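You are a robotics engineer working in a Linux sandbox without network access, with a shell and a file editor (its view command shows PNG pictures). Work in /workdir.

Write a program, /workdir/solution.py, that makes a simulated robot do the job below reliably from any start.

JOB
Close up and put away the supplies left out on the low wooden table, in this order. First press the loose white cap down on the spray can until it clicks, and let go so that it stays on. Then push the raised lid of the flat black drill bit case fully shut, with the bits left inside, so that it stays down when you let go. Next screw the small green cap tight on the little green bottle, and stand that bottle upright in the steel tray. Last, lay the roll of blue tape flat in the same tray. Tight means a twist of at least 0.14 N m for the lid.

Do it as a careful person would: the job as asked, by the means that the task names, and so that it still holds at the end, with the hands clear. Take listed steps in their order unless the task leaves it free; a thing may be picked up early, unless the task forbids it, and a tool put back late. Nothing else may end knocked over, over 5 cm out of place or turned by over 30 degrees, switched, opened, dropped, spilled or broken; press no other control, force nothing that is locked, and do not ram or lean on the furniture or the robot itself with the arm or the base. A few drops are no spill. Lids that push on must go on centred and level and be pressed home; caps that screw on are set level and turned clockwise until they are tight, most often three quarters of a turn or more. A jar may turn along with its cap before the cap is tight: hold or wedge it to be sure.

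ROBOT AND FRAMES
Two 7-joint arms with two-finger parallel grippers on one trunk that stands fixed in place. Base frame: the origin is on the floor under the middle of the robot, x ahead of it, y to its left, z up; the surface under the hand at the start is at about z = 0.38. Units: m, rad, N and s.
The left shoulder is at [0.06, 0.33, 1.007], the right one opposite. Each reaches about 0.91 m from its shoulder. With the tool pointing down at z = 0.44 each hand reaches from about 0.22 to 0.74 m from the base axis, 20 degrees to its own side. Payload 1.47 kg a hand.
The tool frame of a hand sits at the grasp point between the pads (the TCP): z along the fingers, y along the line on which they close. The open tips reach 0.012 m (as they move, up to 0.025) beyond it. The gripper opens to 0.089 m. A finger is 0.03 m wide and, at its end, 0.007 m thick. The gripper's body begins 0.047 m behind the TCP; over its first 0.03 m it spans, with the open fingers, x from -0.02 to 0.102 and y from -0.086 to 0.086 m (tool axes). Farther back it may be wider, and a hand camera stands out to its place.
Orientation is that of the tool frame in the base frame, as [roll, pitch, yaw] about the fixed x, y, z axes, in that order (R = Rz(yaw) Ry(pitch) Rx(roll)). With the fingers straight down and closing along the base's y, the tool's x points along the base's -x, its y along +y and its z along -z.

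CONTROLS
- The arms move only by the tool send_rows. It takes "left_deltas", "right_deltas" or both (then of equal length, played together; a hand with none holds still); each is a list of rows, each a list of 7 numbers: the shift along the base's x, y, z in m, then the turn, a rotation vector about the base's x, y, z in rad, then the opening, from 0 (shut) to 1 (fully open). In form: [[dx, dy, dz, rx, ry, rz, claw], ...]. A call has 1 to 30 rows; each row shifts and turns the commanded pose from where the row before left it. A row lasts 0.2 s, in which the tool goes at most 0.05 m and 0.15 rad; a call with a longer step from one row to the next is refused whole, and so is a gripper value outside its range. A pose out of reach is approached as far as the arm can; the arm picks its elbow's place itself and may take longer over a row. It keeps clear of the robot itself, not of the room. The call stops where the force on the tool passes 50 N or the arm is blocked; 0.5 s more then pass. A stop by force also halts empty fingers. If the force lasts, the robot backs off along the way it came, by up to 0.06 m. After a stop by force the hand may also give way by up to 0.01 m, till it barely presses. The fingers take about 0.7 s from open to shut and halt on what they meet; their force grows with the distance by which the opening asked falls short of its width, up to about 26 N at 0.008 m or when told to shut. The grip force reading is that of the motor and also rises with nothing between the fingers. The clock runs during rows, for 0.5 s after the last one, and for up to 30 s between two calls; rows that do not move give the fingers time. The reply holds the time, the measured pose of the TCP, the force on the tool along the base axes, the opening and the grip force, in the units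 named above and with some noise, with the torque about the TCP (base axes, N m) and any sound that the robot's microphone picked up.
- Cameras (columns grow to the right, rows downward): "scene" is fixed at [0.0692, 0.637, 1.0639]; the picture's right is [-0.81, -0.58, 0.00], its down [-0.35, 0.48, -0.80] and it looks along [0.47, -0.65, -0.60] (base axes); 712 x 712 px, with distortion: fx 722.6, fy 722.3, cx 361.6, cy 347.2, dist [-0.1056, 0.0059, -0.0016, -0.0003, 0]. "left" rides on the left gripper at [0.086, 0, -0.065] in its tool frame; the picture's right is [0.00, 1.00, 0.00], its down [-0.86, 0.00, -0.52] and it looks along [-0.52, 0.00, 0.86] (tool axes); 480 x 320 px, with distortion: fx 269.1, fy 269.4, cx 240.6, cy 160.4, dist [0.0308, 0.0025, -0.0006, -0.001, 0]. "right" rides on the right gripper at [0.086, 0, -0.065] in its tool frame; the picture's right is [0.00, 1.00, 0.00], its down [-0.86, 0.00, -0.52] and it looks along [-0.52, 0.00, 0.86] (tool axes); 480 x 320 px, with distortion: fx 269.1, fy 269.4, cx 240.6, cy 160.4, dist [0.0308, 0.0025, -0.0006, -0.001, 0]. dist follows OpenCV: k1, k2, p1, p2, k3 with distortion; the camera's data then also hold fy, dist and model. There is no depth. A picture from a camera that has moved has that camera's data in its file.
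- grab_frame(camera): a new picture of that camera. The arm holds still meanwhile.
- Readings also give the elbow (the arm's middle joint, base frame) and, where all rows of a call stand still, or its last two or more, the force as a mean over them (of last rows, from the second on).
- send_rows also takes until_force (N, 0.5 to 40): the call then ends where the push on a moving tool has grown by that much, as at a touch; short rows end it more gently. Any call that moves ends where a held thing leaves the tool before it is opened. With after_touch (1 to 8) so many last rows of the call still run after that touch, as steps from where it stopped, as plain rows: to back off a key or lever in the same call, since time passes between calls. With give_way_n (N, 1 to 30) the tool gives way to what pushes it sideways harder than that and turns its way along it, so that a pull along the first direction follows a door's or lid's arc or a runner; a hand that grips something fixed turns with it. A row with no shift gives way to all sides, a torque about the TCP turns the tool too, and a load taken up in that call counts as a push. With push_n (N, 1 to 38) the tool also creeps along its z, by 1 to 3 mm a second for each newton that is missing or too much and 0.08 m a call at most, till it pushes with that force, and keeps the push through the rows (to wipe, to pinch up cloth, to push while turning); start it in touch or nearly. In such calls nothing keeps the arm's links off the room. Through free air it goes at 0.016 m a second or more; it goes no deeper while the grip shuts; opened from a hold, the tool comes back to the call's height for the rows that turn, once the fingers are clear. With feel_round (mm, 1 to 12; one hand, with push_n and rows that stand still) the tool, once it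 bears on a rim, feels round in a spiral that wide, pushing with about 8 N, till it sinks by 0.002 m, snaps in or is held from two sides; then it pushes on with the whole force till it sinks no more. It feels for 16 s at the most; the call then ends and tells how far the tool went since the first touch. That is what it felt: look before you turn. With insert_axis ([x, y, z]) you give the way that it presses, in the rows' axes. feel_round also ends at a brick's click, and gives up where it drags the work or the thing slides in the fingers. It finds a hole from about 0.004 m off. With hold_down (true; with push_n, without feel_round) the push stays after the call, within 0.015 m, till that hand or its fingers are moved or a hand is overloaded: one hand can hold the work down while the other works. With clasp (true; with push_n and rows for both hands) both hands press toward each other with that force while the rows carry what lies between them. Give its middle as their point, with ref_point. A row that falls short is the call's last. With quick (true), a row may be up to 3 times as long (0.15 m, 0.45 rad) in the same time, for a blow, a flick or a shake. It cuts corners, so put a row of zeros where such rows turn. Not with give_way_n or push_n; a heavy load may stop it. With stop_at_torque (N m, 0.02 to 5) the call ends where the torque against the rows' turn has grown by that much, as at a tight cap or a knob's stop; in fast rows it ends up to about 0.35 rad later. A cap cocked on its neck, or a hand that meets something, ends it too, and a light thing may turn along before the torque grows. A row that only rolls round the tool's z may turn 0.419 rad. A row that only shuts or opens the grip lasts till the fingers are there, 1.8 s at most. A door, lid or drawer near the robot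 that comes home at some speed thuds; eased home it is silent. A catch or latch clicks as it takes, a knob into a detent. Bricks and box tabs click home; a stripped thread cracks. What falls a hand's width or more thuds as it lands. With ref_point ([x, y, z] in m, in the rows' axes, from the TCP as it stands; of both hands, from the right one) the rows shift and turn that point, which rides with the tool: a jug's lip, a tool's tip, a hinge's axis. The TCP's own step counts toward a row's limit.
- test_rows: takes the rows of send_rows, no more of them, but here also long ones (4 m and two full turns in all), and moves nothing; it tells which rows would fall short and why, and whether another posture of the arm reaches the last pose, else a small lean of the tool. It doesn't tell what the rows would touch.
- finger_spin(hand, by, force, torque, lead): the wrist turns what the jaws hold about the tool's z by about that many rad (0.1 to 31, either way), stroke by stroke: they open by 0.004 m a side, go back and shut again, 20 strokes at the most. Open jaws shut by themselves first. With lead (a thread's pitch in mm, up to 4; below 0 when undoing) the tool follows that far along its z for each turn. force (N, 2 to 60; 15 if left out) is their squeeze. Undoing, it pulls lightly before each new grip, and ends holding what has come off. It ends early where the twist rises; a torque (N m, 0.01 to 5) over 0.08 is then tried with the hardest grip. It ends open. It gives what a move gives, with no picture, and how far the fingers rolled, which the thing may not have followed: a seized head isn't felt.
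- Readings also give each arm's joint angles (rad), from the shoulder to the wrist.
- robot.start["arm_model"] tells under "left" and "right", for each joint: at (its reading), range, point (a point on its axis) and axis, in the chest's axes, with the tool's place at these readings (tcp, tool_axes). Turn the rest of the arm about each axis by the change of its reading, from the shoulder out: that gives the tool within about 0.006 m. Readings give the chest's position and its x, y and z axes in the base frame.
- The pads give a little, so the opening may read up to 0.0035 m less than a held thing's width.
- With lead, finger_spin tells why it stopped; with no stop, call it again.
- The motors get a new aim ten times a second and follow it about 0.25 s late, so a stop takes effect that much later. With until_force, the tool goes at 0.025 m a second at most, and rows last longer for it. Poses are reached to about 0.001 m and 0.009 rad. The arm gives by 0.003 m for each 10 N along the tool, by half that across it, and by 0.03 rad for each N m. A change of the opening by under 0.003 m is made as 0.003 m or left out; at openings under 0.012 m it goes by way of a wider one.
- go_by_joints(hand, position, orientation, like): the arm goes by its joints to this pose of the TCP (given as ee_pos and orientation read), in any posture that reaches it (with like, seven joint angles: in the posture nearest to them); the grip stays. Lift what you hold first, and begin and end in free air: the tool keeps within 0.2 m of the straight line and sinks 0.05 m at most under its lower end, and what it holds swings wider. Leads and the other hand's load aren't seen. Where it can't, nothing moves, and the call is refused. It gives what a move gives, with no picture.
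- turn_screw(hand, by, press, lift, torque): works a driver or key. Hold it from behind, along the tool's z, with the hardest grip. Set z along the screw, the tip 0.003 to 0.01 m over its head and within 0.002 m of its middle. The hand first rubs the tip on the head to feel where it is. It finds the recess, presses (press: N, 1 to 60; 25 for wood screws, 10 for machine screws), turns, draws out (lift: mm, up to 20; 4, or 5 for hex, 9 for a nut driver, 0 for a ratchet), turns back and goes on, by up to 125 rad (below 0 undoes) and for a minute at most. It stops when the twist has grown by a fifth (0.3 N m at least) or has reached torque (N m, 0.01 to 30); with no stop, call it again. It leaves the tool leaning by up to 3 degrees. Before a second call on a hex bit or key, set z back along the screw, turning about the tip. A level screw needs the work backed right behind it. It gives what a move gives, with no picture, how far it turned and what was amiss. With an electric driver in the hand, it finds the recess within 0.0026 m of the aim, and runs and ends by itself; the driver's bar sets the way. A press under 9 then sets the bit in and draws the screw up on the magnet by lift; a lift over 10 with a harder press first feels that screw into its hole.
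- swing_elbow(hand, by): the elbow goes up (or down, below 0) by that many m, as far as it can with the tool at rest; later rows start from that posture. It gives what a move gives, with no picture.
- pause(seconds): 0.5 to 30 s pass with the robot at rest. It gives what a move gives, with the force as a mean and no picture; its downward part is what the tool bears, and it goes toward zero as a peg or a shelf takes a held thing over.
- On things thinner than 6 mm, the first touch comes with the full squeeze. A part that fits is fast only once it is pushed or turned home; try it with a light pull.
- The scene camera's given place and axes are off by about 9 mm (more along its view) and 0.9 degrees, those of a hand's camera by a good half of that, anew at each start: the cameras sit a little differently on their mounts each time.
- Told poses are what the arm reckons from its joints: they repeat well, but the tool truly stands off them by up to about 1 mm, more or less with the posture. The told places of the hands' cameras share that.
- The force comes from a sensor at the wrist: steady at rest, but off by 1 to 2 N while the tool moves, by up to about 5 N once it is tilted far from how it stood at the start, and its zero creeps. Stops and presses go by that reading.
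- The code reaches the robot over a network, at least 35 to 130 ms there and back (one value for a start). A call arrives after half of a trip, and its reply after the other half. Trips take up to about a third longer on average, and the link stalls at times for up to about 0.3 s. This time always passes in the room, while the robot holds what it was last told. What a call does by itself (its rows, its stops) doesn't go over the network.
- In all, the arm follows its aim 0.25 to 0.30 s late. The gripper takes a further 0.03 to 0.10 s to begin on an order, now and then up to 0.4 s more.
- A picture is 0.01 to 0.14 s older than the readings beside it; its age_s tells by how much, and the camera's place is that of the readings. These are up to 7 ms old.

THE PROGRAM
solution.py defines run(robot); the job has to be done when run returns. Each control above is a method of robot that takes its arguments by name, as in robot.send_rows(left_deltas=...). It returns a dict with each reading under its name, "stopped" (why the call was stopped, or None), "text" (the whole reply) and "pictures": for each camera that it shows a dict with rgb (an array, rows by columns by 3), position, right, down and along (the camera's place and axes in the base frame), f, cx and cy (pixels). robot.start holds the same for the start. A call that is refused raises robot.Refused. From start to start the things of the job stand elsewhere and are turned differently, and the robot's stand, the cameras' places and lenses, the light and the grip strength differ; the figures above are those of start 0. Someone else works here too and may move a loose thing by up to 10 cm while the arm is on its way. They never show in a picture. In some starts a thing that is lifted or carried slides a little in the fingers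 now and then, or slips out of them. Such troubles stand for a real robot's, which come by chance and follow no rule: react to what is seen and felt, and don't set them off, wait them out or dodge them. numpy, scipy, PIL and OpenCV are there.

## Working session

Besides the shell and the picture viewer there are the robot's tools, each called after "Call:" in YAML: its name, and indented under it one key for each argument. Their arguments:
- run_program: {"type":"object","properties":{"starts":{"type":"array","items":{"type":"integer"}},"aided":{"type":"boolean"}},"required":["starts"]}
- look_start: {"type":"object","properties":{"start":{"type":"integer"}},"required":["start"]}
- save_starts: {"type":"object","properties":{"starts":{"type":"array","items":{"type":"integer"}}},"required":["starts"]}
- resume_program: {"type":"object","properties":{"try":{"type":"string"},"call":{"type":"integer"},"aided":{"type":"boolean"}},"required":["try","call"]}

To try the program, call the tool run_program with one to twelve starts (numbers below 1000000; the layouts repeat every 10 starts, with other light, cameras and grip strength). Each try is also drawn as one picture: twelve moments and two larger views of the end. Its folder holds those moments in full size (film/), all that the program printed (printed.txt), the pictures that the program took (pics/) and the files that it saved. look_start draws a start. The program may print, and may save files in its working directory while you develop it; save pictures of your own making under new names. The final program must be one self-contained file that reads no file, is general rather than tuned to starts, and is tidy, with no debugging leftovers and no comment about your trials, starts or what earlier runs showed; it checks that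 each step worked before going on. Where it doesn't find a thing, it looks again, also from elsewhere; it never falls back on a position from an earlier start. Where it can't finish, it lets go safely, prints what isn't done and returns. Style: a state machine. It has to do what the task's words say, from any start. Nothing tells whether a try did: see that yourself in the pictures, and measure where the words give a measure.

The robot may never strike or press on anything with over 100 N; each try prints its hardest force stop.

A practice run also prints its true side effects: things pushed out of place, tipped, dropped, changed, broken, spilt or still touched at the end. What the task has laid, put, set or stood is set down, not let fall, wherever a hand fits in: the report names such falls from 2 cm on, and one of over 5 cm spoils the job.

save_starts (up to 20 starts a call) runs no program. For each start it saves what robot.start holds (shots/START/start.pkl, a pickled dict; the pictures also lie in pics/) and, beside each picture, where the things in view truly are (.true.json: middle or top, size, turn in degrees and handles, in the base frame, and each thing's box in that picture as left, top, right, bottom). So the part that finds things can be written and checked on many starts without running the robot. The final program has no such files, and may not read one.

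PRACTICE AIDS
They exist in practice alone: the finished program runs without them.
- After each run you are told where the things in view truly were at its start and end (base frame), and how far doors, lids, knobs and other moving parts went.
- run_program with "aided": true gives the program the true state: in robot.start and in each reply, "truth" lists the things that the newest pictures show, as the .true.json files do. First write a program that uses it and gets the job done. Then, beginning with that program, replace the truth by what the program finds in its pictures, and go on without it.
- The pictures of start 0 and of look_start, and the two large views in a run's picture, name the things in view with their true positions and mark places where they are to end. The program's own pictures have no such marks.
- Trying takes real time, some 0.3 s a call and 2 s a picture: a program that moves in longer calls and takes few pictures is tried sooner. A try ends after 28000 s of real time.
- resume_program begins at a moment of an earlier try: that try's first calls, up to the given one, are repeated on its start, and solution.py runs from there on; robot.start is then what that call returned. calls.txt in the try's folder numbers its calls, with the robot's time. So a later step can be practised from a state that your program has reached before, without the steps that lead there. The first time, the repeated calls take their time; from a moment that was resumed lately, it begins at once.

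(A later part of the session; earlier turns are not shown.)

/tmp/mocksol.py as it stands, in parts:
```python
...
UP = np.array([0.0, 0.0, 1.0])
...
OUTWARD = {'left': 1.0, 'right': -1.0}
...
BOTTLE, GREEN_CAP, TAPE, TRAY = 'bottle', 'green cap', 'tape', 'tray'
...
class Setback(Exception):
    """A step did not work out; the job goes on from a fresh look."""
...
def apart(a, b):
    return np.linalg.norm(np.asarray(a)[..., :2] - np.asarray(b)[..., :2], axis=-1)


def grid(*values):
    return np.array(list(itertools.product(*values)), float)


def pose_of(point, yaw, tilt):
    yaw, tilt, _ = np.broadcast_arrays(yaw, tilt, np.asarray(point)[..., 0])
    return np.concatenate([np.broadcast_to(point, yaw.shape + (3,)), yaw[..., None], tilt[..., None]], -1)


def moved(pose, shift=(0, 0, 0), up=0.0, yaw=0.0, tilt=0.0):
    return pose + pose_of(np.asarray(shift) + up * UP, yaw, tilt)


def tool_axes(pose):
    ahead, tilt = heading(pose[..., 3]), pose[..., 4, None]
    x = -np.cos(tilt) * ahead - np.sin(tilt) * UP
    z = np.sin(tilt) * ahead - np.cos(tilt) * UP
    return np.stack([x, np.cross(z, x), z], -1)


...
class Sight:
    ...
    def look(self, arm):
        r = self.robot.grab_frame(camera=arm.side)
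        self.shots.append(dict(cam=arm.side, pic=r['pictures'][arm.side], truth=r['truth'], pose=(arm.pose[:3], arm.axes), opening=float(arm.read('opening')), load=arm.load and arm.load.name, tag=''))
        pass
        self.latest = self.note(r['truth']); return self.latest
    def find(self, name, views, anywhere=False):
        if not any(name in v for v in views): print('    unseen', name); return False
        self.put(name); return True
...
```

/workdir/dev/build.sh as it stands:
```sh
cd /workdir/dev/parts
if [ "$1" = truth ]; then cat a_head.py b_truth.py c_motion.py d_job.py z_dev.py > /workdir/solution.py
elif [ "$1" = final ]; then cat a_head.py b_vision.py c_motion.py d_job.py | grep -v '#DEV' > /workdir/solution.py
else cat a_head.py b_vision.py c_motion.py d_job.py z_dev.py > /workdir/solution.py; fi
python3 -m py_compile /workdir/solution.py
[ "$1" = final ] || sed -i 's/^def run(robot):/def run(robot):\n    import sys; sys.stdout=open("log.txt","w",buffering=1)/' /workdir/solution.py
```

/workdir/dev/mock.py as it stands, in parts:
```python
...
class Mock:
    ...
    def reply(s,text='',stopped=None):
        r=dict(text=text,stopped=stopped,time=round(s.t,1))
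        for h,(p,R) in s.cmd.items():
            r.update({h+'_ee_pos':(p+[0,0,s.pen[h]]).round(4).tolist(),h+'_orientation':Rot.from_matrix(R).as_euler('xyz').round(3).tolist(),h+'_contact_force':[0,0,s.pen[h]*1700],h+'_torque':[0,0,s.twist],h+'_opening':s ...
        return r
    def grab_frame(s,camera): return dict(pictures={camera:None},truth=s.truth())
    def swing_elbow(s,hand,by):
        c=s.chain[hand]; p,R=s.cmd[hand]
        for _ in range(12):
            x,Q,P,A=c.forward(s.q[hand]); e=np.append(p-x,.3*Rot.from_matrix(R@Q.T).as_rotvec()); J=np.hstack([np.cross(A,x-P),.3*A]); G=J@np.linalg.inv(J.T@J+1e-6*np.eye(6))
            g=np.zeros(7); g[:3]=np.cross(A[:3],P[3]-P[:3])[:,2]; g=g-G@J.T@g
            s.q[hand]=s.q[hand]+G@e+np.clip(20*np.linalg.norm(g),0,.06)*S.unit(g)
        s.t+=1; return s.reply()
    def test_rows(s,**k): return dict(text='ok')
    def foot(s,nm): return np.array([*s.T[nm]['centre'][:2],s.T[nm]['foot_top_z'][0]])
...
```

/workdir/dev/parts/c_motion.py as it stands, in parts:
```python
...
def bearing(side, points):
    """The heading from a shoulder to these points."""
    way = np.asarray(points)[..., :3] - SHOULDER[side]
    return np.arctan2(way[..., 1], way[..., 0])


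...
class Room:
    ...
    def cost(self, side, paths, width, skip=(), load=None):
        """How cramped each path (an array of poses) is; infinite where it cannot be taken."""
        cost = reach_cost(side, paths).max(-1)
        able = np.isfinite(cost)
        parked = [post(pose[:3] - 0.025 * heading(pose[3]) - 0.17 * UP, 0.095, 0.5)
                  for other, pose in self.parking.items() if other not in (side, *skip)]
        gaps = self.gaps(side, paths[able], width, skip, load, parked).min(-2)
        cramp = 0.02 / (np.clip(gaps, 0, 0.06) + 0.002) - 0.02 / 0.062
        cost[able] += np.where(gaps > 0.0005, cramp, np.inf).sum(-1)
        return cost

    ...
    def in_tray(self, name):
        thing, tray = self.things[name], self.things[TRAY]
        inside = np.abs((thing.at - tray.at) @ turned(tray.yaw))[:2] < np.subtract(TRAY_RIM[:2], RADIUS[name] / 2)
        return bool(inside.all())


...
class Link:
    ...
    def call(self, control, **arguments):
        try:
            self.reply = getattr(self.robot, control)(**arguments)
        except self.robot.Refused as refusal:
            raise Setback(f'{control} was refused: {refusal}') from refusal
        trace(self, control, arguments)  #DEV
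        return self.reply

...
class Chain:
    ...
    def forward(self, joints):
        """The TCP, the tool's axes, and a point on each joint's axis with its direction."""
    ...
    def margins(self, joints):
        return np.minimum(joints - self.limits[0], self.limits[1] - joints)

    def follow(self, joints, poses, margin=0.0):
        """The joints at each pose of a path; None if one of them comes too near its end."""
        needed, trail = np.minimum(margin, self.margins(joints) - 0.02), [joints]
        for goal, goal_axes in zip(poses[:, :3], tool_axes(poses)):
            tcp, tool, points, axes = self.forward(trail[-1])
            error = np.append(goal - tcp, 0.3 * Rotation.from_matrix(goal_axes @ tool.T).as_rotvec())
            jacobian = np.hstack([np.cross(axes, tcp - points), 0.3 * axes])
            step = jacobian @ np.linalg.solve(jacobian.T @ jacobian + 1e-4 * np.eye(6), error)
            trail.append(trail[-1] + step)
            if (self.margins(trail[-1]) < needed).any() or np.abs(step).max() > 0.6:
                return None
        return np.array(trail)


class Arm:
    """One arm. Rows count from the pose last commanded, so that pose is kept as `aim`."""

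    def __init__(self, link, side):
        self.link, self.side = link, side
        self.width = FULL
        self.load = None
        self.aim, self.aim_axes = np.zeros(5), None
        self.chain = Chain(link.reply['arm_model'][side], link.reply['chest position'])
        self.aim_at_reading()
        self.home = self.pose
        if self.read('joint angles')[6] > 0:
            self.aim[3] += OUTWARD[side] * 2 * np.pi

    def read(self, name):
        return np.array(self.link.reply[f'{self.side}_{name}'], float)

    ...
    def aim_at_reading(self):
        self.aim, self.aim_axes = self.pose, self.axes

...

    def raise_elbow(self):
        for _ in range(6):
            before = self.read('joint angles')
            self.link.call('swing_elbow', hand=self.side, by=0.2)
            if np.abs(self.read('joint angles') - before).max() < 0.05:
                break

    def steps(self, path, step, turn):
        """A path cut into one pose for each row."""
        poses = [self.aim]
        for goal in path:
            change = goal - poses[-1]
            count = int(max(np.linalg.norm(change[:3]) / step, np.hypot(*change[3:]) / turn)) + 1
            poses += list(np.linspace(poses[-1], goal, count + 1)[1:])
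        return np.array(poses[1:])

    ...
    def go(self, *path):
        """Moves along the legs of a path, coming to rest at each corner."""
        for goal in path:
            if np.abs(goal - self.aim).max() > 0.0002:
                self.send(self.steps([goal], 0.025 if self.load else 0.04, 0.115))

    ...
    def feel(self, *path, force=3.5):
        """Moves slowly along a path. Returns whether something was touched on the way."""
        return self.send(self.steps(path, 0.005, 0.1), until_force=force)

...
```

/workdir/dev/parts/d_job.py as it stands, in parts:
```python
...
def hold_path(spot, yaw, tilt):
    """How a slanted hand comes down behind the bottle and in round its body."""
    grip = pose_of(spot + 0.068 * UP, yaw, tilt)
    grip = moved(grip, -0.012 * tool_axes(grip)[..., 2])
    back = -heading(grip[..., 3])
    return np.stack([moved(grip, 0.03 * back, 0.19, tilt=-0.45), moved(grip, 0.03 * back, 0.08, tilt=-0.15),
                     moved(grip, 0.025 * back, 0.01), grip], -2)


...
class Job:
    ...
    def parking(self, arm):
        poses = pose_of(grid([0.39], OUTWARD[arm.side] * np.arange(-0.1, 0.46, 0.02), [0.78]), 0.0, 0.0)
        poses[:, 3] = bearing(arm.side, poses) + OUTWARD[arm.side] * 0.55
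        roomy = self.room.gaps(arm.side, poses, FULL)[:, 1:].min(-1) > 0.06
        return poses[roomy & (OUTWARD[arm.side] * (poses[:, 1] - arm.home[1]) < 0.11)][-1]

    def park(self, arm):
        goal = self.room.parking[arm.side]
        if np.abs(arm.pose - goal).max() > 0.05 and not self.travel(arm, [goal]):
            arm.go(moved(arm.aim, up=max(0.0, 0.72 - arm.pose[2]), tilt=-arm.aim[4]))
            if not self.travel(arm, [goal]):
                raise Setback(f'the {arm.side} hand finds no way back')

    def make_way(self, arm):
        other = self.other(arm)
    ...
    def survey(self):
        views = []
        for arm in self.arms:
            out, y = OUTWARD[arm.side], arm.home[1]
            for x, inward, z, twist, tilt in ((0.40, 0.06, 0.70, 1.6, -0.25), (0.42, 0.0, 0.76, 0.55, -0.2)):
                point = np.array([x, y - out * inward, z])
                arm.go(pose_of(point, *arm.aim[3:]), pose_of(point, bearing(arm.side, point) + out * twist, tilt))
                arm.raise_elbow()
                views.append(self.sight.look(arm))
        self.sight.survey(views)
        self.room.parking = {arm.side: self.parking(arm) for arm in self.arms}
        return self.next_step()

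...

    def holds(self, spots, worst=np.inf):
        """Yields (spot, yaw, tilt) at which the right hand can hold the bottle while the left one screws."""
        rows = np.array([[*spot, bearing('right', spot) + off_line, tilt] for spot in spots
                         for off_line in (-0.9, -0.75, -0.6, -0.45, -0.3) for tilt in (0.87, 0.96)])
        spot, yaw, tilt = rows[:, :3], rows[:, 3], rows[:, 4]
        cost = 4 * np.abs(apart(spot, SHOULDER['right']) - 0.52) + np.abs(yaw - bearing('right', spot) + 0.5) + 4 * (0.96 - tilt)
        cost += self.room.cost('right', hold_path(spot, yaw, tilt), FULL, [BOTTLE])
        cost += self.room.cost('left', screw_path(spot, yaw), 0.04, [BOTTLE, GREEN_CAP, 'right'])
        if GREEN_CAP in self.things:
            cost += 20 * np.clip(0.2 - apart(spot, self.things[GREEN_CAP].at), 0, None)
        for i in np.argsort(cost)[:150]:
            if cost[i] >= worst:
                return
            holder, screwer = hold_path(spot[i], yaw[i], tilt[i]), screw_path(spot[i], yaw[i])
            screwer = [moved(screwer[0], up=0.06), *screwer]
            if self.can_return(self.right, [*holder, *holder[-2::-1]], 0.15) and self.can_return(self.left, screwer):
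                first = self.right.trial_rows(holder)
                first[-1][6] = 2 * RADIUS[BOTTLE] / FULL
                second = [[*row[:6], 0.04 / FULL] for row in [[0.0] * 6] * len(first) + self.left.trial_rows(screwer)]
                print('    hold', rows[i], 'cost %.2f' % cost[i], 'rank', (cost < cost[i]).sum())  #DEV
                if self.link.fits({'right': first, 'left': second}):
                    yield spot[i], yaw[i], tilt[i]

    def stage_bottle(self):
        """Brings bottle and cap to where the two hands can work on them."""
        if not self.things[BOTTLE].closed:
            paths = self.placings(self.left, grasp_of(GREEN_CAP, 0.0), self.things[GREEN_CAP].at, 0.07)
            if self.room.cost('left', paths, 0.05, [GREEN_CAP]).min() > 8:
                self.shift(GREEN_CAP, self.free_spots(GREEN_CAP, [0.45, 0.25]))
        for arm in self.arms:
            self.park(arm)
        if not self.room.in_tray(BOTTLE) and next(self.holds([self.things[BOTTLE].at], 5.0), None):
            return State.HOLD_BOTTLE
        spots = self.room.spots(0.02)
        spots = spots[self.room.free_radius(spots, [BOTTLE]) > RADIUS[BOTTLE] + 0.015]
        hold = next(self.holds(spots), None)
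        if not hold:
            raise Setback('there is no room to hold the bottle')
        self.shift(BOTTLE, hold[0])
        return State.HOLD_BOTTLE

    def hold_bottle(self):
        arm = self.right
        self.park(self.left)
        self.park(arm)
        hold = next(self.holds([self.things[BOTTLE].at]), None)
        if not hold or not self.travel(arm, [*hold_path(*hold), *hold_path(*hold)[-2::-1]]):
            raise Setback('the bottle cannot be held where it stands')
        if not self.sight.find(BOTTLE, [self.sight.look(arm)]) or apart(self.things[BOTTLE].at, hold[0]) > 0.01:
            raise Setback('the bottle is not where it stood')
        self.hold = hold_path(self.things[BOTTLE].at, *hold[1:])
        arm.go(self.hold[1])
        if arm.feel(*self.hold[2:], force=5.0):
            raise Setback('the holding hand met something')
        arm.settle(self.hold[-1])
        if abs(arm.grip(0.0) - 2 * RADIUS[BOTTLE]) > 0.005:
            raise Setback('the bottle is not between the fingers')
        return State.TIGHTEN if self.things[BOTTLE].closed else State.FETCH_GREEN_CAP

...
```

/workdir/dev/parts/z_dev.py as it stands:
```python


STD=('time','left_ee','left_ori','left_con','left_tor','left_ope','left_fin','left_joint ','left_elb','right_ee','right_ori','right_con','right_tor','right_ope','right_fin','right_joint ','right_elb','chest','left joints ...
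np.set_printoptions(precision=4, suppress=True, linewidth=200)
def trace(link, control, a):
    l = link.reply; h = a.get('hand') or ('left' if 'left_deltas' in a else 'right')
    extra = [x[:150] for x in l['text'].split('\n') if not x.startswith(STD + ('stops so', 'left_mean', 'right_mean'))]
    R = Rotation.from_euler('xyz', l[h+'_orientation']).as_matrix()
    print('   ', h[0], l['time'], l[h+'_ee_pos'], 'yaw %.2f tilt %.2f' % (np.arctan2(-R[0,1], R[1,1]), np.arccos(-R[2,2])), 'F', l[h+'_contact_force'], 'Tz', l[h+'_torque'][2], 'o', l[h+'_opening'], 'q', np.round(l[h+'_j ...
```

```bash
cd /workdir/dev; python3 - <<'E'
p='parts/c_motion.py'; s=open(p).read()
old=s[s.index("    def follow(self"):s.index("class Arm:")]
new='''    def step(self, joints, pose, free=np.ones(7)):
        """The least change of the free joints that brings the tool toward a pose."""
        tcp, tool, points, axes = self.forward(joints)
        error = np.append(pose[:3] - tcp, 0.3 * Rotation.from_matrix(tool_axes(pose) @ tool.T).as_rotvec())
        jacobian = free[:, None] * np.hstack([np.cross(axes, tcp - points), 0.3 * axes])
        return jacobian @ np.linalg.solve(jacobian.T @ jacobian + 1e-4 * np.eye(6), error)

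    def follow(self, joints, poses, margin):
        """The joints at each pose of a path; None if one of them comes too near its end."""
        needed, trail = np.minimum(margin, self.margins(joints) - 0.02), [joints]
        for pose in poses:
            trail.append(trail[-1] + self.step(trail[-1], pose))
            if (self.margins(trail[-1]) < needed).any() or np.abs(trail[-1] - trail[-2]).max() > 0.6:
                return None
        return np.array(trail)


'''
s=s.replace(old,new)
old=s[s.index("    def raise_elbow"):s.index("    def steps(self")]
new='''    def straighten(self, pose):
        """Takes up a pose close by with the elbow up and a little outward, and the wrist unwound."""
        out, ahead = OUTWARD[self.side], bearing(self.side, pose)
        joints = np.array([-out * ahead - 0.3, 0.4, 0.5, 2.5, -0.2, 0.4, out * (pose[3] - ahead) - 3.0])
        for _ in range(10):
            joints += np.clip(self.chain.step(joints, pose, np.arange(7) != 2), -0.3, 0.3)
        if np.abs(joints - self.read('joint angles')).max() > 0.25:
            print('    straighten', self.read('joint angles'), joints)  #DEV
            self.link.call('go_by_joints', hand=self.side, position=pose[:3].tolist(), like=joints.tolist(),
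                           orientation=Rotation.from_matrix(tool_axes(pose)).as_euler('xyz').tolist())
            self.aim = pose
            self.aim_at_reading()

'''
s=s.replace(old,new)
s=s.replace("""        if self.read('joint angles')[6] > 0:
            self.aim[3] += OUTWARD[side] * 2 * np.pi
""","")
s=s.replace("- 0.17 * UP, 0.095, 0.5)","- 0.11 * UP, 0.095, 0.5)")
open(p,'w').write(s)
p='parts/d_job.py'; s=open(p).read()
s=s.replace("grid([0.39], OUTWARD[arm.side] * np.arange(-0.1, 0.46, 0.02), [0.78])","grid([0.40], OUTWARD[arm.side] * np.arange(-0.1, 0.46, 0.02), [0.71])")
s=s.replace("""                raise Setback(f'the {arm.side} hand finds no way back')
""","""                raise Setback(f'the {arm.side} hand finds no way back')
        arm.straighten(goal)
""")
s=s.replace("""                arm.go(pose_of(point, *arm.aim[3:]), pose_of(point, bearing(arm.side, point) + out * twist, tilt))
                arm.raise_elbow()
""","""                pose = pose_of(point, bearing(arm.side, point) + out * twist, tilt)
                if twist > 1:
                    arm.go(pose_of(point, *arm.aim[3:]))
                    arm.straighten(pose)
                arm.go(pose)
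""")
s=s.replace("max(0.0, 0.72 - arm.pose[2])","max(0.0, 0.7 - arm.pose[2])")
open(p,'w').write(s)
p='mock.py'; s=open(p).read()
i=s.index("    def swing_elbow"); j=s.index("    def test_rows(")
s=s[:i]+"""    def go_by_joints(s,hand,position,orientation,like):
        c=s.chain[hand]; dev=max(np.linalg.norm(c.forward(q)[0]-position) for q in np.linspace(s.q[hand],like,9))
        if dev>0.03: print('  setback (note) swing dev %.3f'%dev)
        s.q[hand]=np.array(like); s.cmd[hand]=[np.array(position),Rot.from_euler('xyz',orientation).as_matrix()]; s.t+=2; return s.reply()
"""+s[j:]
open(p,'w').write(s)
E
OMP_NUM_THREADS=1 timeout 570 python3 mock.py 0 30 | cut -c1-260; grep -h straighten /tmp/mock[0-3].txt
```

```text
0 DONE t=212 calls=139 cpu=8 0.99 0.67 0.57 1.20r14 0.98 1.16 1.20r0 0.52 0.00 10.81 10.85 7.64 7.34 LIMIT setback right [ 1.0584  0.4327 -0.4442  2.4887  0.6245  0.314  -3.0919]
1 DONE t=203 calls=134 cpu=10 1.22 0.71 0.55 0.56 3.50r51 2.30 1.18 3.88r3 0.53 0.00 10.94 10.72 8.07 7.89 
2 FAIL t=123 calls=71 cpu=27 0.60 0.16 0.63 setback: there is no room to hold the bottle | setback: there is no room to hold the bottle | setback: there is no room to hold the bottle | setback: there is no room to hold the bottle
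3 FAIL t=239 calls=166 cpu=10 1.00 0.31 0.36 1.27r0 1.39 0.99 1.86r34 1.52 1.30 1.86r0 0.54 0.00 11.34 11.13 setback: the bottle cannot be held where it stands | setback: no clear way to the tape | setback: no clear way to the tape | setback: no clear way to t
4 FAIL t=120 calls=76 cpu=20 1.71 1.10 0.64 setback: there is no room to hold the bottle | setback: there is no room to hold the bottle | setback: there is no room to hold the bottle | setback: there is no room to hold the bottle
5 DONE t=200 calls=134 cpu=8 1.11 0.58 1.87 2.01 4.38r4 1.85 1.49 4.38r0 0.53 0.00 11.02 10.95 8.49 7.82 
6 FAIL t=118 calls=71 cpu=23 1.31 0.33 0.67 0.71 setback: there is no room to hold the bottle | setback: there is no room to hold the bottle | setback: there is no room to hold the bottle | setback: there is no room to hold the bottle
7 FAIL t=120 calls=72 cpu=18 0.98 0.51 0.40 setback: there is no room to hold the bottle | setback: there is no room to hold the bottle | setback: there is no room to hold the bottle | setback: there is no room to hold the bottle
8 DONE t=192 calls=136 cpu=6 1.10 0.78 1.28 4.11r25 2.22 1.55 3.63r2 0.93 0.00 11.14 10.85 7.98 7.70 
9 DONE t=205 calls=134 cpu=8 1.20 0.78 0.54 0.55 2.54r21 0.85 0.64 2.54r0 0.58 0.00 11.02 10.95 7.56 7.47 
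10 DONE t=207 calls=136 cpu=9 1.24 0.74 0.57 1.07r7 0.84 0.88 0.92 1.00 1.07r0 0.52 0.00 10.81 10.85 7.64 7.75 7.78 7.84 7.30 LIMIT setback right [ 1.0584  0.4327 -0.4442  2.4887  0.6245  0.314  -3.0919]
11 DONE t=203 calls=134 cpu=8 1.11 0.31 0.55 0.56 3.93r43 2.30 1.18 3.93r0 0.53 0.00 10.94 10.72 8.07 7.89 
12 FAIL t=123 calls=71 cpu=26 0.60 0.16 0.67 setback: there is no room to hold the bottle | setback: there is no room to hold the bottle | setback: there is no room to hold the bottle | setback: there is no room to hold the bottle
13 DONE t=273 calls=185 cpu=12 0.89 0.31 0.36 0.74r2 1.27 0.86 1.17r46 1.02 0.78 1.17r5 0.54 0.00 14.82 14.62 13.36 12.29 0.51 0.56 0.62 13.46 12.29 setback: the bottle cannot be held where it stands | setback: no clear way to the tray
14 FAIL t=120 calls=75 cpu=14 1.05 0.38 0.85 0.98 setback: there is no room to hold the bottle | setback: there is no room to hold the bottle | setback: there is no room to hold the bottle | setback: there is no room to hold the bottle
15 DONE t=202 calls=136 cpu=8 1.13 0.58 1.87 1.93 2.14r0 2.24 1.90 2.14r0 0.53 0.00 11.07 10.88 8.02 7.82 
16 FAIL t=118 calls=71 cpu=24 1.31 0.33 0.67 0.71 setback: there is no room to hold the bottle | setback: there is no room to hold the bottle | setback: there is no room to hold the bottle | setback: there is no room to hold the bottle
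17 FAIL t=120 calls=72 cpu=19 0.98 0.51 0.40 setback: there is no room to hold the bottle | setback: there is no room to hold the bottle | setback: there is no room to hold the bottle | setback: there is no room to hold the bottle
18 DONE t=200 calls=136 cpu=6 1.67 0.67 1.28 1.66r0 2.72 2.79 2.16 1.82r2 0.91 0.00 11.20 11.01 7.95 7.75 9.29 
19 DONE t=205 calls=134 cpu=8 1.20 0.78 0.54 0.55 2.54r21 0.85 0.64 2.54r0 0.77 0.00 11.02 10.95 7.56 7.47 
20 FAIL t=126 calls=74 cpu=30 1.42 0.53 2.83 LIMIT setback right [ 1.0584  0.4327 -0.4442  2.4887  0.6245  0.314  -3.0919] | setback: there is no room to hold the bottle | setback: there is no room to hold the bottle | setback: there is no room 
21 DONE t=201 calls=132 cpu=9 1.07 0.45 1.98 3.56r41 1.19 0.91 3.56r0 0.53 0.00 12.05 11.76 9.55 8.43 
22 DONE t=185 calls=132 cpu=7 0.47 0.18 0.63 3.66r46 1.46 1.04 3.66r1 0.68 0.00 11.33 10.92 7.75 7.56 
23 DONE t=228 calls=152 cpu=12 0.99 0.34 0.66 3.00r13 1.64 1.29 3.19r1 3.19r1 0.54 0.00 11.43 11.47 11.52 11.57 11.58 11.64 11.68 11.69 11.70 11.73 11.42 11.19 8.52 8.05 setback: the bottle cannot be held where it stands | setback: no clear way to the bottle
24 FAIL t=124 calls=76 cpu=13 1.07 0.38 0.93 setback: there is no room to hold the bottle | setback: there is no room to hold the bottle | setback: there is no room to hold the bottle | setback: there is no room to hold the bottle
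25 FAIL t=122 calls=76 cpu=15 1.67 0.88 1.34 setback: there is no room to hold the bottle | setback: there is no room to hold the bottle | setback: there is no room to hold the bottle | setback: there is no room to hold the bottle
26 DONE t=202 calls=137 cpu=9 1.54 0.31 0.55 0.56 3.10r26 1.53 1.48 3.10r0 0.49 0.00 11.34 11.16 8.14 7.89 
27 FAIL t=119 calls=71 cpu=8 1.10 0.36 0.42 setback: there is no room to hold the bottle | setback: there is no room to hold the bottle | setback: there is no room to hold the bottle | setback: there is no room to hold the bottle
28 DONE t=222 calls=155 cpu=10 1.29 0.69 0.76 2.39r10 1.43 0.90 2.39r1 0.90 0.00 13.24 12.94 9.87 9.67 13.71 0.16 9.88 9.67 setback: no clear way to the tray
29 DONE t=204 calls=132 cpu=9 1.05 0.46 0.59 0.60 1.28r11 1.18 0.78 1.28r1 0.56 0.00 10.84 10.84 8.53 8.76 8.83 7.42 LIMIT setback right [ 2.0824  2.0675 -0.5604  2.0561  0.5528 -0.4652 -1.3621] | LIMIT setback right [ 2.0689  2.0765 -0.5685  2.0427  0.5483 -0
    straighten [-0.412  0.396  0.547  2.594 -0.79   0.287 -2.274] [-0.3239  0.3695  0.5     2.622   0.3316  0.2309 -2.0004]
    straighten [ 1.058  0.433 -0.444  2.489  0.625  0.314 -3.054] [-0.1102  0.4435  0.5     2.5072  0.1496  0.2757 -1.8467]
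    straighten [-0.452  0.268  0.196  2.673 -0.247  0.212 -2.411] [-0.8271  0.316   0.5     2.6455 -0.6117  0.2626 -2.1414]
    straighten [-0.516  0.273  0.247  2.67  -0.311  0.217 -2.363] [-0.8271  0.316   0.5     2.6455 -0.6117  0.2626 -2.1414]
    straighten [-0.285  0.483  0.63   2.486 -0.846  0.374 -2.042] [-0.1423  0.4292  0.5     2.5301  0.1801  0.2658 -1.8727]
    straighten [-0.119  0.444  0.503  2.491 -0.697  0.328 -2.13 ] [-0.1243  0.4374  0.5     2.517   0.1624  0.2716 -1.8578]
    straighten [-0.313  0.262  0.268  2.692 -0.338  0.207 -2.344] [-0.5995  0.3023  0.5     2.669  -0.6152  0.2498 -2.1392]
    straighten [-0.173  0.253  0.158  2.698 -0.202  0.197 -2.442] [-0.5995  0.3023  0.5     2.669  -0.6152  0.2498 -2.1392]
    straighten [-0.556  0.537  0.794  2.51  -1.032  0.44  -1.992] [-0.2159  0.4003  0.5     2.5757  0.2482  0.2475 -1.9306]
    straighten [-0.212  0.47   0.582  2.483 -0.789  0.358 -2.067] [-0.1271  0.4363  0.5     2.5192  0.1647  0.2703 -1.8598]
    straighten [-0.344  0.26   0.246  2.694 -0.31   0.205 -2.364] [-0.6584  0.3022  0.5     2.6692 -0.6153  0.2498 -2.1394]
    straighten [-0.178  0.398  0.457  2.557 -0.665  0.282 -1.67 ] [-0.2159  0.4003  0.5     2.5757  0.2482  0.2475 -1.9306]
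    straighten [ 0.094  0.398  0.319  2.516 -0.467  0.273 -1.839] [-0.1271  0.4363  0.5     2.5192  0.1647  0.2703 -1.8598]
    straighten [-0.344  0.26   0.246  2.694 -0.31   0.205 -2.364] [-0.6584  0.3022  0.5     2.6692 -0.6153  0.2498 -2.1394]
    straighten [-0.278  0.267  0.287  2.686 -0.362  0.212 -2.326] [-0.5402  0.305   0.5     2.6649 -0.6157  0.2519 -2.1387]
    straighten [-0.205  0.404  0.48   2.554 -0.691  0.289 -1.65 ] [-0.2159  0.4003  0.5     2.5757  0.2482  0.2475 -1.9306]
    straighten [-0.101  0.437  0.484  2.496 -0.676  0.32  -1.686] [-0.1271  0.4363  0.5     2.5192  0.1647  0.2703 -1.8598]
    straighten [-0.344  0.26   0.246  2.694 -0.31   0.205 -2.364] [-0.6584  0.3022  0.5     2.6692 -0.6153  0.2498 -2.1394]
    straighten [-0.278  0.267  0.287  2.686 -0.362  0.212 -2.326] [-0.5402  0.305   0.5     2.6649 -0.6157  0.2519 -2.1387]
    straighten [-0.205  0.404  0.48   2.554 -0.691  0.289 -1.65 ] [-0.2159  0.4003  0.5     2.5757  0.2482  0.2475 -1.9306]
    straighten [-0.101  0.437  0.484  2.496 -0.676  0.32  -1.686] [-0.1271  0.4363  0.5     2.5192  0.1647  0.2703 -1.8598]
    straighten [-0.344  0.26   0.246  2.694 -0.31   0.205 -2.364] [-0.6584  0.3022  0.5     2.6692 -0.6153  0.2498 -2.1394]
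    straighten [-0.278  0.267  0.287  2.686 -0.362  0.212 -2.326] [-0.5402  0.305   0.5     2.6649 -0.6157  0.2519 -2.1387]
    straighten [ 0.073  0.425  0.375  2.48  -0.532  0.303 -2.213] [-0.0885  0.4543  0.5     2.4896  0.1283  0.2829 -1.8284]
    straighten [ 0.019  0.479  0.479  2.417 -0.646  0.36  -2.076] [-0.0327  0.4843  0.5     2.4401  0.0746  0.3054 -1.782 ]
    straighten [-0.17   0.267  0.248  2.682 -0.313  0.21  -2.362] [-0.4804  0.3094  0.5     2.6573 -0.6144  0.256  -2.1394]
    straighten [-0.055  0.454  0.485  2.466 -0.668  0.336 -1.711] [-0.0885  0.4543  0.5     2.4896  0.1283  0.2829 -1.8284]
    straighten [ 0.123  0.455  0.387  2.429 -0.534  0.331 -1.92 ] [-0.0327  0.4843  0.5     2.4401  0.0746  0.3054 -1.782 ]
    straighten [-0.139  0.265  0.223  2.683 -0.284  0.208 -2.383] [-0.4804  0.3094  0.5     2.6573 -0.6144  0.256  -2.1394]
    straighten [-0.055  0.454  0.485  2.466 -0.668  0.336 -1.711] [-0.0885  0.4543  0.5     2.4896  0.1283  0.2829 -1.8284]
    straighten [ 0.154  0.449  0.361  2.432 -0.501  0.324 -1.944] [-0.0327  0.4843  0.5     2.4401  0.0746  0.3054 -1.782 ]
    straighten [ 0.163  0.41   0.299  2.489 -0.431  0.284 -1.883] [-0.0885  0.4543  0.5     2.4896  0.1283  0.2829 -1.8284]
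    straighten [ 0.167  0.446  0.35   2.433 -0.486  0.322 -1.955] [-0.0327  0.4843  0.5     2.4401  0.0746  0.3054 -1.782 ]
```

```bash
cd /workdir/dev; python3 - <<'E'
p='parts/c_motion.py'; s=open(p).read()
s=s.replace("- 0.11 * UP, 0.095, 0.5)","- 0.17 * UP, 0.095, 0.5)")
s=s.replace("0.4, 0.5, 2.5, -0.2, 0.4, out","0.3, 0.5, 2.4, -0.1, 0.7, out").replace(".max() > 0.25:",".max() > 0.4:")
open(p,'w').write(s)
p='parts/d_job.py'; s=open(p).read()
s=s.replace("grid([0.40], OUTWARD[arm.side] * np.arange(-0.1, 0.46, 0.02), [0.71])","grid([0.39], OUTWARD[arm.side] * np.arange(-0.1, 0.46, 0.02), [0.78])")
s=s.replace("""        arm.straighten(goal)
""","")
old=s[s.index("            out, y = OUTWARD[arm.side], arm.home[1]"):s.index("        self.sight.survey(views)\n        self.room.parking")]
new='''            out = OUTWARD[arm.side]
            point = np.array([0.42, arm.home[1], 0.76])
            ahead = bearing(arm.side, point)
            arm.go(pose_of(point, arm.aim[3] + ahead - bearing(arm.side, arm.aim), 0.0))
            first = pose_of(point, ahead + out * 0.55, -0.2)
            arm.straighten(first)
            for pose in (first, moved(first, (-0.02, -out * 0.06, -0.06), yaw=out * 1.05, tilt=-0.05)):
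                arm.go(pose)
                views.append(self.sight.look(arm))
'''
s=s.replace(old,new)
s=s.replace("""    return np.stack([moved(grip, 0.03 * back, 0.19, tilt=-0.45), moved(grip, 0.03 * back, 0.08, tilt=-0.15),
                     moved(grip, 0.025 * back, 0.01), grip], -2)""","""    return np.stack([moved(grip, 0.03 * back, 0.19, -0.6, -0.35), moved(grip, 0.03 * back, 0.14, 0.0, -0.25),
                     moved(grip, 0.03 * back, 0.08, 0.0, -0.15), moved(grip, 0.025 * back, 0.01), grip], -2)""")
s=s.replace("""        if not self.sight.find(BOTTLE, [self.sight.look(arm)]) or apart(self.things[BOTTLE].at, hold[0]) > 0.01:
            raise Setback('the bottle is not where it stood')
        self.hold = hold_path(self.things[BOTTLE].at, *hold[1:])
        arm.go(self.hold[1])
        if arm.feel(*self.hold[2:], force=5.0):""","""        self.hold = hold_path(*hold)
        arm.go(self.hold[1])
        if not self.sight.find(BOTTLE, [self.sight.look(arm)]) or apart(self.things[BOTTLE].at, hold[0]) > 0.01:
            raise Setback('the bottle is not where it stood')
        self.hold = hold_path(self.things[BOTTLE].at, *hold[1:])
        arm.go(self.hold[2])
        if arm.feel(*self.hold[3:], force=5.0):""")
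open(p,'w').write(s)
E
OMP_NUM_THREADS=1 timeout 570 python3 mock.py 0 30 | cut -c1-260; grep -h straighten /tmp/mock[0-9].txt
```

```text
0 DONE t=200 calls=136 cpu=7 0.87 0.67 0.57 0.96r0 1.25 0.93 0.96r0 0.55 0.00 10.81 10.85 7.64 7.34 
1 DONE t=206 calls=140 cpu=8 1.09 0.71 0.55 2.33r0 1.99 0.88 2.33r0 0.59 0.00 10.89 10.72 8.07 7.89 
2 DONE t=192 calls=137 cpu=7 0.47 0.16 0.63 1.42r0 0.90 0.65 1.42r0 0.66 0.00 10.78 10.58 7.60 7.40 
3 DONE t=206 calls=138 cpu=10 0.87 0.31 0.36 2.95r43 1.79 1.40 2.95r0 0.53 0.00 11.33 11.13 13.61 13.17 
4 DONE t=194 calls=138 cpu=8 1.58 1.10 0.64 2.60r0 1.12 0.79 2.60r0 0.58 0.00 11.43 11.16 8.56 7.88 
5 DONE t=201 calls=137 cpu=8 0.99 0.58 1.87 2.30r0 1.46 1.63 2.30r0 0.57 0.00 11.03 10.83 8.44 7.81 
6 DONE t=195 calls=136 cpu=8 1.18 0.33 0.67 2.84r1 1.54 1.11 2.84r0 0.54 0.00 11.02 11.01 7.89 7.60 
7 DONE t=199 calls=136 cpu=8 0.85 0.51 0.40 1.54r4 1.99 1.25 1.54r2 0.57 0.00 10.77 10.51 8.17 7.55 
8 DONE t=209 calls=147 cpu=7 0.97 0.78 1.28 2.52r0 2.76 2.05 2.52r0 2.52r0 0.93 0.00 11.09 10.90 7.94 7.70 setback: the bottle cannot be held where it stands
9 DONE t=204 calls=136 cpu=8 1.08 0.78 0.54 1.89r0 0.86 0.43 1.89r0 0.59 0.00 10.96 10.99 7.55 7.47 
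10 DONE t=201 calls=137 cpu=14 1.12 0.74 0.87 1.19 2.24 0.57 0.96r0 1.16 0.84 0.96r0 0.55 0.00 10.81 10.85 7.64 7.34 
11 DONE t=202 calls=137 cpu=7 0.99 0.31 0.55 3.05r10 2.30 1.18 3.05r1 0.54 0.00 10.97 10.72 8.03 7.89 
12 DONE t=192 calls=137 cpu=7 0.47 0.16 0.67 1.42r0 0.84 0.65 1.42r0 0.66 0.00 10.78 10.58 7.60 7.40 
13 DONE t=203 calls=138 cpu=8 0.76 0.31 0.36 1.88r137 1.09 0.69 1.88r8 0.54 0.00 14.81 14.62 12.10 11.63 
14 DONE t=189 calls=135 cpu=8 0.93 0.38 0.85 4.18r10 1.23 0.89 4.18r1 0.54 0.00 11.38 11.13 8.58 7.89 
15 DONE t=198 calls=137 cpu=8 1.01 0.58 1.87 2.17r0 2.24 1.90 2.17r0 0.53 0.00 11.07 10.88 8.02 7.82 
16 DONE t=192 calls=136 cpu=8 1.18 0.33 0.67 2.75r0 1.45 1.04 2.75r0 0.52 0.00 11.02 11.01 7.89 7.60 
17 DONE t=200 calls=137 cpu=7 0.85 0.51 0.40 1.54r4 1.99 1.25 1.54r2 0.57 0.00 10.77 10.51 7.51 7.65 
18 DONE t=205 calls=146 cpu=8 1.54 0.67 1.28 1.75r0 2.72 2.01 2.06 2.18 1.75r0 0.95 0.00 11.20 11.01 7.91 7.75 setback: there is no room to hold the bottle
19 DONE t=204 calls=136 cpu=6 1.08 0.78 0.54 1.89r0 0.86 0.43 1.89r0 0.79 0.00 10.96 10.99 7.55 7.47 
20 DONE t=174 calls=122 cpu=7 1.29 0.53 2.83 4.60r2 4.60r2 0.51 0.00 11.17 10.88 7.83 7.66 
21 DONE t=204 calls=137 cpu=8 0.94 0.45 1.98 2.45r0 1.31 0.90 2.45r0 0.56 0.00 11.99 11.77 9.54 8.43 
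22 DONE t=193 calls=137 cpu=7 0.60 0.18 0.63 1.03r0 1.93 1.52 1.03r0 0.71 0.00 11.07 10.89 7.76 7.58 
23 DONE t=194 calls=135 cpu=8 0.86 0.34 0.66 3.54r19 0.98 0.62 3.54r1 0.53 0.00 11.43 11.23 8.53 8.05 
24 DONE t=190 calls=135 cpu=7 0.94 0.38 0.93 5.64r4 1.56 1.05 5.64r1 0.53 0.00 11.52 11.29 11.01 8.05 
25 DONE t=193 calls=135 cpu=13 1.55 0.88 1.34 1.28r0 0.82 0.87 1.28r0 0.57 0.00 11.12 10.86 9.19 7.56 9.26 11.83 
26 DONE t=192 calls=138 cpu=7 1.42 0.31 0.55 1.88r0 2.43 1.83 1.88r0 0.53 0.00 11.34 11.16 8.15 7.90 
27 DONE t=202 calls=139 cpu=7 0.98 0.36 0.42 5.50r2 1.62 1.04 5.50r0 0.51 0.00 11.35 11.06 8.14 8.03 
28 DONE t=193 calls=137 cpu=5 1.17 0.69 0.76 2.79r0 1.60 1.07 2.79r0 0.95 0.00 13.16 12.96 9.87 9.72 
29 DONE t=206 calls=138 cpu=7 0.92 0.46 0.59 1.64r37 1.59 1.02 1.64r2 0.58 0.00 10.84 10.84 8.53 7.51 
    straighten [ 1.132  0.217 -0.734  2.558  0.344  0.444 -2.952] [-0.205   0.269   0.5     2.4091 -0.0543  0.6732 -2.6042]
    straighten [-0.713  0.271  0.955  2.563 -0.503  0.471 -2.541] [-0.2423  0.2558  0.5     2.4264 -0.0447  0.667  -2.6119]
    straighten [-1.021  0.36   1.154  2.574 -0.701  0.524 -2.45 ] [-0.3277  0.2313  0.5     2.4589 -0.0265  0.656  -2.6272]
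    straighten [-1.03   0.282  1.102  2.604 -0.575  0.474 -2.541] [-0.3971  0.2173  0.5     2.4767 -0.0157  0.6503 -2.6357]
    straighten [-1.045  0.302  1.122  2.599 -0.611  0.486 -2.566] [-0.3882  0.2191  0.5     2.4747 -0.017   0.651  -2.6348]
    straighten [ 0.191  0.144 -0.428  2.603  0.15   0.411  2.751] [-0.8162  0.2398  0.5     2.4477 -0.0327  0.6598 -2.6216]
    straighten [ 0.195  0.144 -0.432  2.603  0.152  0.411 -2.703] [-0.8162  0.2398  0.5     2.4477 -0.0327  0.6598 -2.6216]
    straighten [-0.741  0.254  0.953  2.577 -0.478  0.461 -2.547] [-0.2729  0.2461  0.5     2.4392 -0.0375  0.6627 -2.6179]
```

```bash
cd /workdir/dev; python3 - <<'E'
p='parts/c_motion.py'; s=open(p).read()
s=s.replace(".max() > 0.4:",".max() > 0.2:")
s=s.replace("""        self.home = self.pose
""","""        point = np.array([0.42, self.pose[1], 0.76])
        self.home = pose_of(point, bearing(side, point) + OUTWARD[side] * 0.55, -0.2)
""")
s=s.replace('''    def straighten(self, pose):
        """Takes up a pose close by with the elbow up and a little outward, and the wrist unwound."""
        out, ahead = OUTWARD[self.side], bearing(self.side, pose)
''','''    def straighten(self):
        """From close by, takes up the home pose with the elbow up and the wrist unwound."""
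        pose, out, ahead = self.home, OUTWARD[self.side], bearing(self.side, self.home)
''')
s=s.replace("""            self.aim = pose
            self.aim_at_reading()
""","""            self.aim = pose
            self.aim_at_reading()
        self.go(pose)
""")
open(p,'w').write(s)
p='parts/d_job.py'; s=open(p).read()
old=s[s.index("            out = OUTWARD[arm.side]\n            point"):s.index("        self.sight.survey(views)\n        self.room.parking")]
new='''            out = OUTWARD[arm.side]
            arm.go(pose_of(arm.home[:3], arm.aim[3] + bearing(arm.side, arm.home) - bearing(arm.side, arm.aim), 0.0))
            arm.straighten()
            views.append(self.sight.look(arm))
            arm.go(moved(arm.home, (-0.02, -out * 0.06, -0.06), yaw=out * 1.05, tilt=-0.05))
            views.append(self.sight.look(arm))
'''
s=s.replace(old,new)
s=s.replace("""    def stage_bottle(self):
""","""    def get_ready_to_hold(self):
        for arm in self.arms:
            self.park(arm)
        self.right.go(self.right.home)
        self.right.straighten()

    def stage_bottle(self):
""")
s=s.replace("""        for arm in self.arms:
            self.park(arm)
        if not self.room.in_tray(BOTTLE)""","""        self.get_ready_to_hold()
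        if not self.room.in_tray(BOTTLE)""")
s=s.replace("""        self.park(self.left)
        self.park(arm)
        hold = next""","""        self.get_ready_to_hold()
        hold = next""")
open(p,'w').write(s)
E
OMP_NUM_THREADS=1 timeout 570 python3 mock.py 0 50 | cut -c1-260
```

```text
0 DONE t=205 calls=139 cpu=7 0.87 0.67 0.57 1.03r5 0.90 0.72 1.03r1 0.53 0.00 10.81 10.85 7.64 7.34 
1 DONE t=209 calls=138 cpu=7 1.09 0.71 0.55 2.64r9 2.29 1.19 2.64r1 0.55 0.00 10.93 10.72 8.03 7.89 
2 DONE t=199 calls=139 cpu=6 0.47 0.16 0.63 1.42r0 0.90 0.65 1.42r0 0.66 0.00 10.78 10.58 7.60 7.40 
3 DONE t=217 calls=143 cpu=9 0.87 0.31 0.36 1.51r0 1.39 0.99 1.51r0 0.61 0.00 11.38 11.11 13.61 13.17 
4 DONE t=202 calls=143 cpu=7 1.58 1.10 0.64 3.02r2 2.19 1.85 3.02r0 0.61 0.00 11.34 11.12 8.57 7.88 
5 DONE t=207 calls=139 cpu=8 0.99 0.58 1.87 3.36r3 1.46 1.63 3.36r3 0.55 0.00 11.03 10.84 8.44 7.81 
6 DONE t=204 calls=141 cpu=7 1.18 0.33 0.67 2.79r0 1.13 0.69 2.79r0 0.56 0.00 11.02 11.01 7.88 7.59 
7 DONE t=208 calls=140 cpu=7 0.85 0.51 0.40 2.12r17 1.62 1.15 9.75r7 0.51 0.00 10.82 10.53 8.17 7.55 
8 DONE t=199 calls=138 cpu=5 0.97 0.78 1.28 2.52r0 2.75 2.05 2.52r0 0.93 0.00 11.09 10.90 7.94 7.70 
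9 DONE t=203 calls=140 cpu=7 1.08 0.78 0.54 2.42r15 1.60 1.17 2.42r0 0.59 0.00 10.94 10.99 7.52 7.16 
10 DONE t=207 calls=140 cpu=14 1.12 0.74 0.87 1.19 2.24 0.57 1.01r4 0.88 0.72 1.01r1 0.53 0.00 10.81 10.85 7.64 7.34 
11 DONE t=213 calls=142 cpu=7 0.99 0.31 0.55 2.64r0 2.34 1.23 2.64r0 0.59 0.00 10.90 10.72 8.07 7.89 
12 DONE t=199 calls=139 cpu=7 0.47 0.16 0.67 1.42r0 0.84 0.65 1.42r0 0.66 0.00 10.78 10.58 7.60 7.40 
13 DONE t=215 calls=143 cpu=6 0.76 0.31 0.36 0.73r1 1.11 0.72 0.73r0 0.62 0.00 14.81 14.62 12.10 11.63 
14 DONE t=201 calls=142 cpu=8 0.93 0.38 0.85 3.04r1 2.40 2.07 3.04r0 0.59 0.00 11.35 11.13 8.58 7.89 
15 DONE t=204 calls=139 cpu=7 1.01 0.58 1.87 2.17r0 2.24 1.90 2.17r0 0.53 0.00 11.07 10.88 8.02 7.82 
16 DONE t=201 calls=140 cpu=7 1.18 0.33 0.67 2.75r0 1.45 1.04 2.75r0 0.52 0.00 11.02 11.01 7.88 7.59 
17 DONE t=209 calls=141 cpu=7 0.85 0.51 0.40 2.12r17 1.62 1.15 9.75r7 0.52 0.00 10.82 10.53 7.51 7.65 
18 DONE t=195 calls=137 cpu=5 1.54 0.67 1.28 1.75r0 2.71 2.01 1.75r0 0.95 0.00 11.20 11.01 7.91 7.75 
19 DONE t=203 calls=140 cpu=7 1.08 0.78 0.54 2.42r15 1.60 1.17 2.42r0 0.79 0.00 10.94 10.99 7.52 7.16 
20 DONE t=181 calls=125 cpu=6 1.29 0.53 2.83 4.10r1 4.10r1 0.53 0.00 11.17 10.88 7.83 7.66 
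21 DONE t=209 calls=139 cpu=7 0.94 0.45 1.98 2.45r0 1.31 0.90 2.45r0 0.56 0.00 11.99 11.77 9.54 8.43 
22 DONE t=197 calls=139 cpu=7 0.60 0.18 0.63 1.07r1 1.93 1.52 1.07r1 0.69 0.00 11.07 10.89 7.76 7.58 
23 DONE t=202 calls=136 cpu=10 0.86 0.34 0.66 2.32r2 0.80 0.48 4.95r6 0.55 0.00 11.47 11.21 8.52 8.05 
24 DONE t=199 calls=139 cpu=9 0.94 0.38 0.93 5.37r1 1.56 1.05 5.37r0 0.55 0.00 11.52 11.29 11.00 8.04 
25 DONE t=199 calls=137 cpu=14 1.55 0.88 1.34 2.22r29 0.86 1.01 2.22r3 0.55 0.00 11.09 10.86 9.19 7.56 9.26 11.83 
26 DONE t=201 calls=142 cpu=7 1.42 0.31 0.55 1.88r0 2.43 1.83 1.88r0 0.53 0.00 11.34 11.16 8.15 7.90 
27 DONE t=209 calls=142 cpu=7 0.98 0.36 0.42 5.13r0 1.62 1.04 5.13r0 0.53 0.00 11.39 11.44 8.06 8.03 
28 DONE t=198 calls=138 cpu=5 1.17 0.69 0.76 2.79r0 1.59 1.07 3.82r2 0.95 0.00 13.16 12.96 9.87 9.72 
29 DONE t=211 calls=138 cpu=7 0.92 0.46 0.59 1.21r6 1.28 0.72 1.21r1 0.56 0.00 10.84 10.84 8.53 7.51 
30 DONE t=207 calls=139 cpu=7 0.86 0.35 0.57 1.03r5 0.90 0.72 1.03r1 0.53 0.00 10.81 10.85 7.64 7.34 
31 DONE t=206 calls=136 cpu=7 1.09 0.71 0.55 2.50r6 2.29 1.19 2.50r1 0.55 0.00 10.93 10.72 7.90 7.69 
32 DONE t=196 calls=140 cpu=7 1.19 0.16 0.63 1.85r3 1.90 1.48 1.85r0 0.70 0.00 10.77 10.58 7.49 7.34 
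33 DONE t=213 calls=143 cpu=9 1.19 0.46 0.36 1.50r0 1.51 1.11 1.50r0 0.61 0.00 11.37 11.11 13.61 13.17 
34 DONE t=203 calls=142 cpu=8 1.49 1.01 0.64 2.62r16 0.76 0.56 2.62r3 0.56 0.00 11.53 11.14 8.56 7.88 
35 DONE t=208 calls=140 cpu=8 0.99 0.58 1.74 3.36r3 1.61 1.56 3.36r3 0.55 0.00 11.03 10.84 8.44 7.81 
36 DONE t=202 calls=141 cpu=7 1.18 0.33 0.68 2.79r0 0.63 0.39 2.79r0 0.56 0.00 11.02 11.01 7.88 7.59 
37 DONE t=218 calls=144 cpu=8 0.86 0.52 0.40 1.67r32 1.68 1.41 1.67r0 0.56 0.00 10.77 10.50 8.17 7.55 
38 DONE t=199 calls=138 cpu=6 0.97 0.78 1.42 2.52r0 2.56 1.95 2.52r0 0.93 0.00 11.09 10.90 7.94 7.70 
39 DONE t=203 calls=140 cpu=7 1.08 0.78 0.54 2.42r15 1.69 1.33 2.42r0 0.59 0.00 10.94 10.99 7.52 7.16 
40 DONE t=199 calls=138 cpu=7 1.50 0.98 2.75 1.80r0 1.41 1.00 1.80r0 0.55 0.00 10.84 10.56 9.16 7.50 
41 DONE t=213 calls=143 cpu=7 1.26 0.33 0.54 2.39r0 2.07 1.69 2.39r0 0.56 0.00 11.18 10.97 7.91 7.96 
42 DONE t=206 calls=141 cpu=7 0.43 0.18 1.78 1.59r1 2.56 2.19 1.56r0 0.72 0.00 11.57 11.41 8.58 8.43 
43 DONE t=205 calls=140 cpu=7 0.87 0.52 0.38 2.48r0 1.12 0.79 2.48r0 0.64 0.00 11.62 11.49 8.50 8.55 
44 DONE t=210 calls=140 cpu=7 1.39 0.31 0.42 2.78r0 1.51 1.06 2.78r0 0.53 0.00 11.18 11.18 8.57 7.68 
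45 DONE t=212 calls=141 cpu=8 0.92 0.40 0.53 3.66r1 2.65 2.31 3.66r1 0.53 0.00 12.42 12.19 10.00 9.01 
46 DONE t=210 calls=142 cpu=7 1.05 0.60 1.69 2.25r0 2.06 1.60 2.25r0 0.57 0.00 11.51 11.24 8.57 8.34 
47 DONE t=216 calls=145 cpu=7 1.23 0.33 0.41 1.73r0 1.43 0.99 1.73r0 0.59 0.00 11.31 11.11 8.31 8.40 
48 DONE t=196 calls=137 cpu=4 1.21 0.33 0.66 2.08r0 2.03 1.64 2.08r0 0.92 0.00 10.69 10.48 7.55 7.30 
49 DONE t=204 calls=141 cpu=6 0.87 0.46 0.65 1.10r0 1.94 1.41 1.10r0 0.62 0.00 12.51 12.35 9.22 7.82 
```

```bash
cd /workdir/dev; python3 - <<'E'
p='parts/d_job.py'; s=open(p).read()
s=s.replace("def holds(self, spots, worst=np.inf):","def holds(self, spots, margin, worst=np.inf):")
s=s.replace("[*holder, *holder[-2::-1]], 0.15)","[*holder, *holder[-2::-1]], margin)")
s=s.replace("self.holds([self.things[BOTTLE].at], 5.0)","self.holds([self.things[BOTTLE].at], 0.22, 5.0)")
s=s.replace("self.holds(spots)","self.holds(spots, 0.22)")
s=s.replace("self.holds([self.things[BOTTLE].at])","self.holds([self.things[BOTTLE].at], 0.1)")
open(p,'w').write(s)
E
sh build.sh truth
```

```text
(no output)
```

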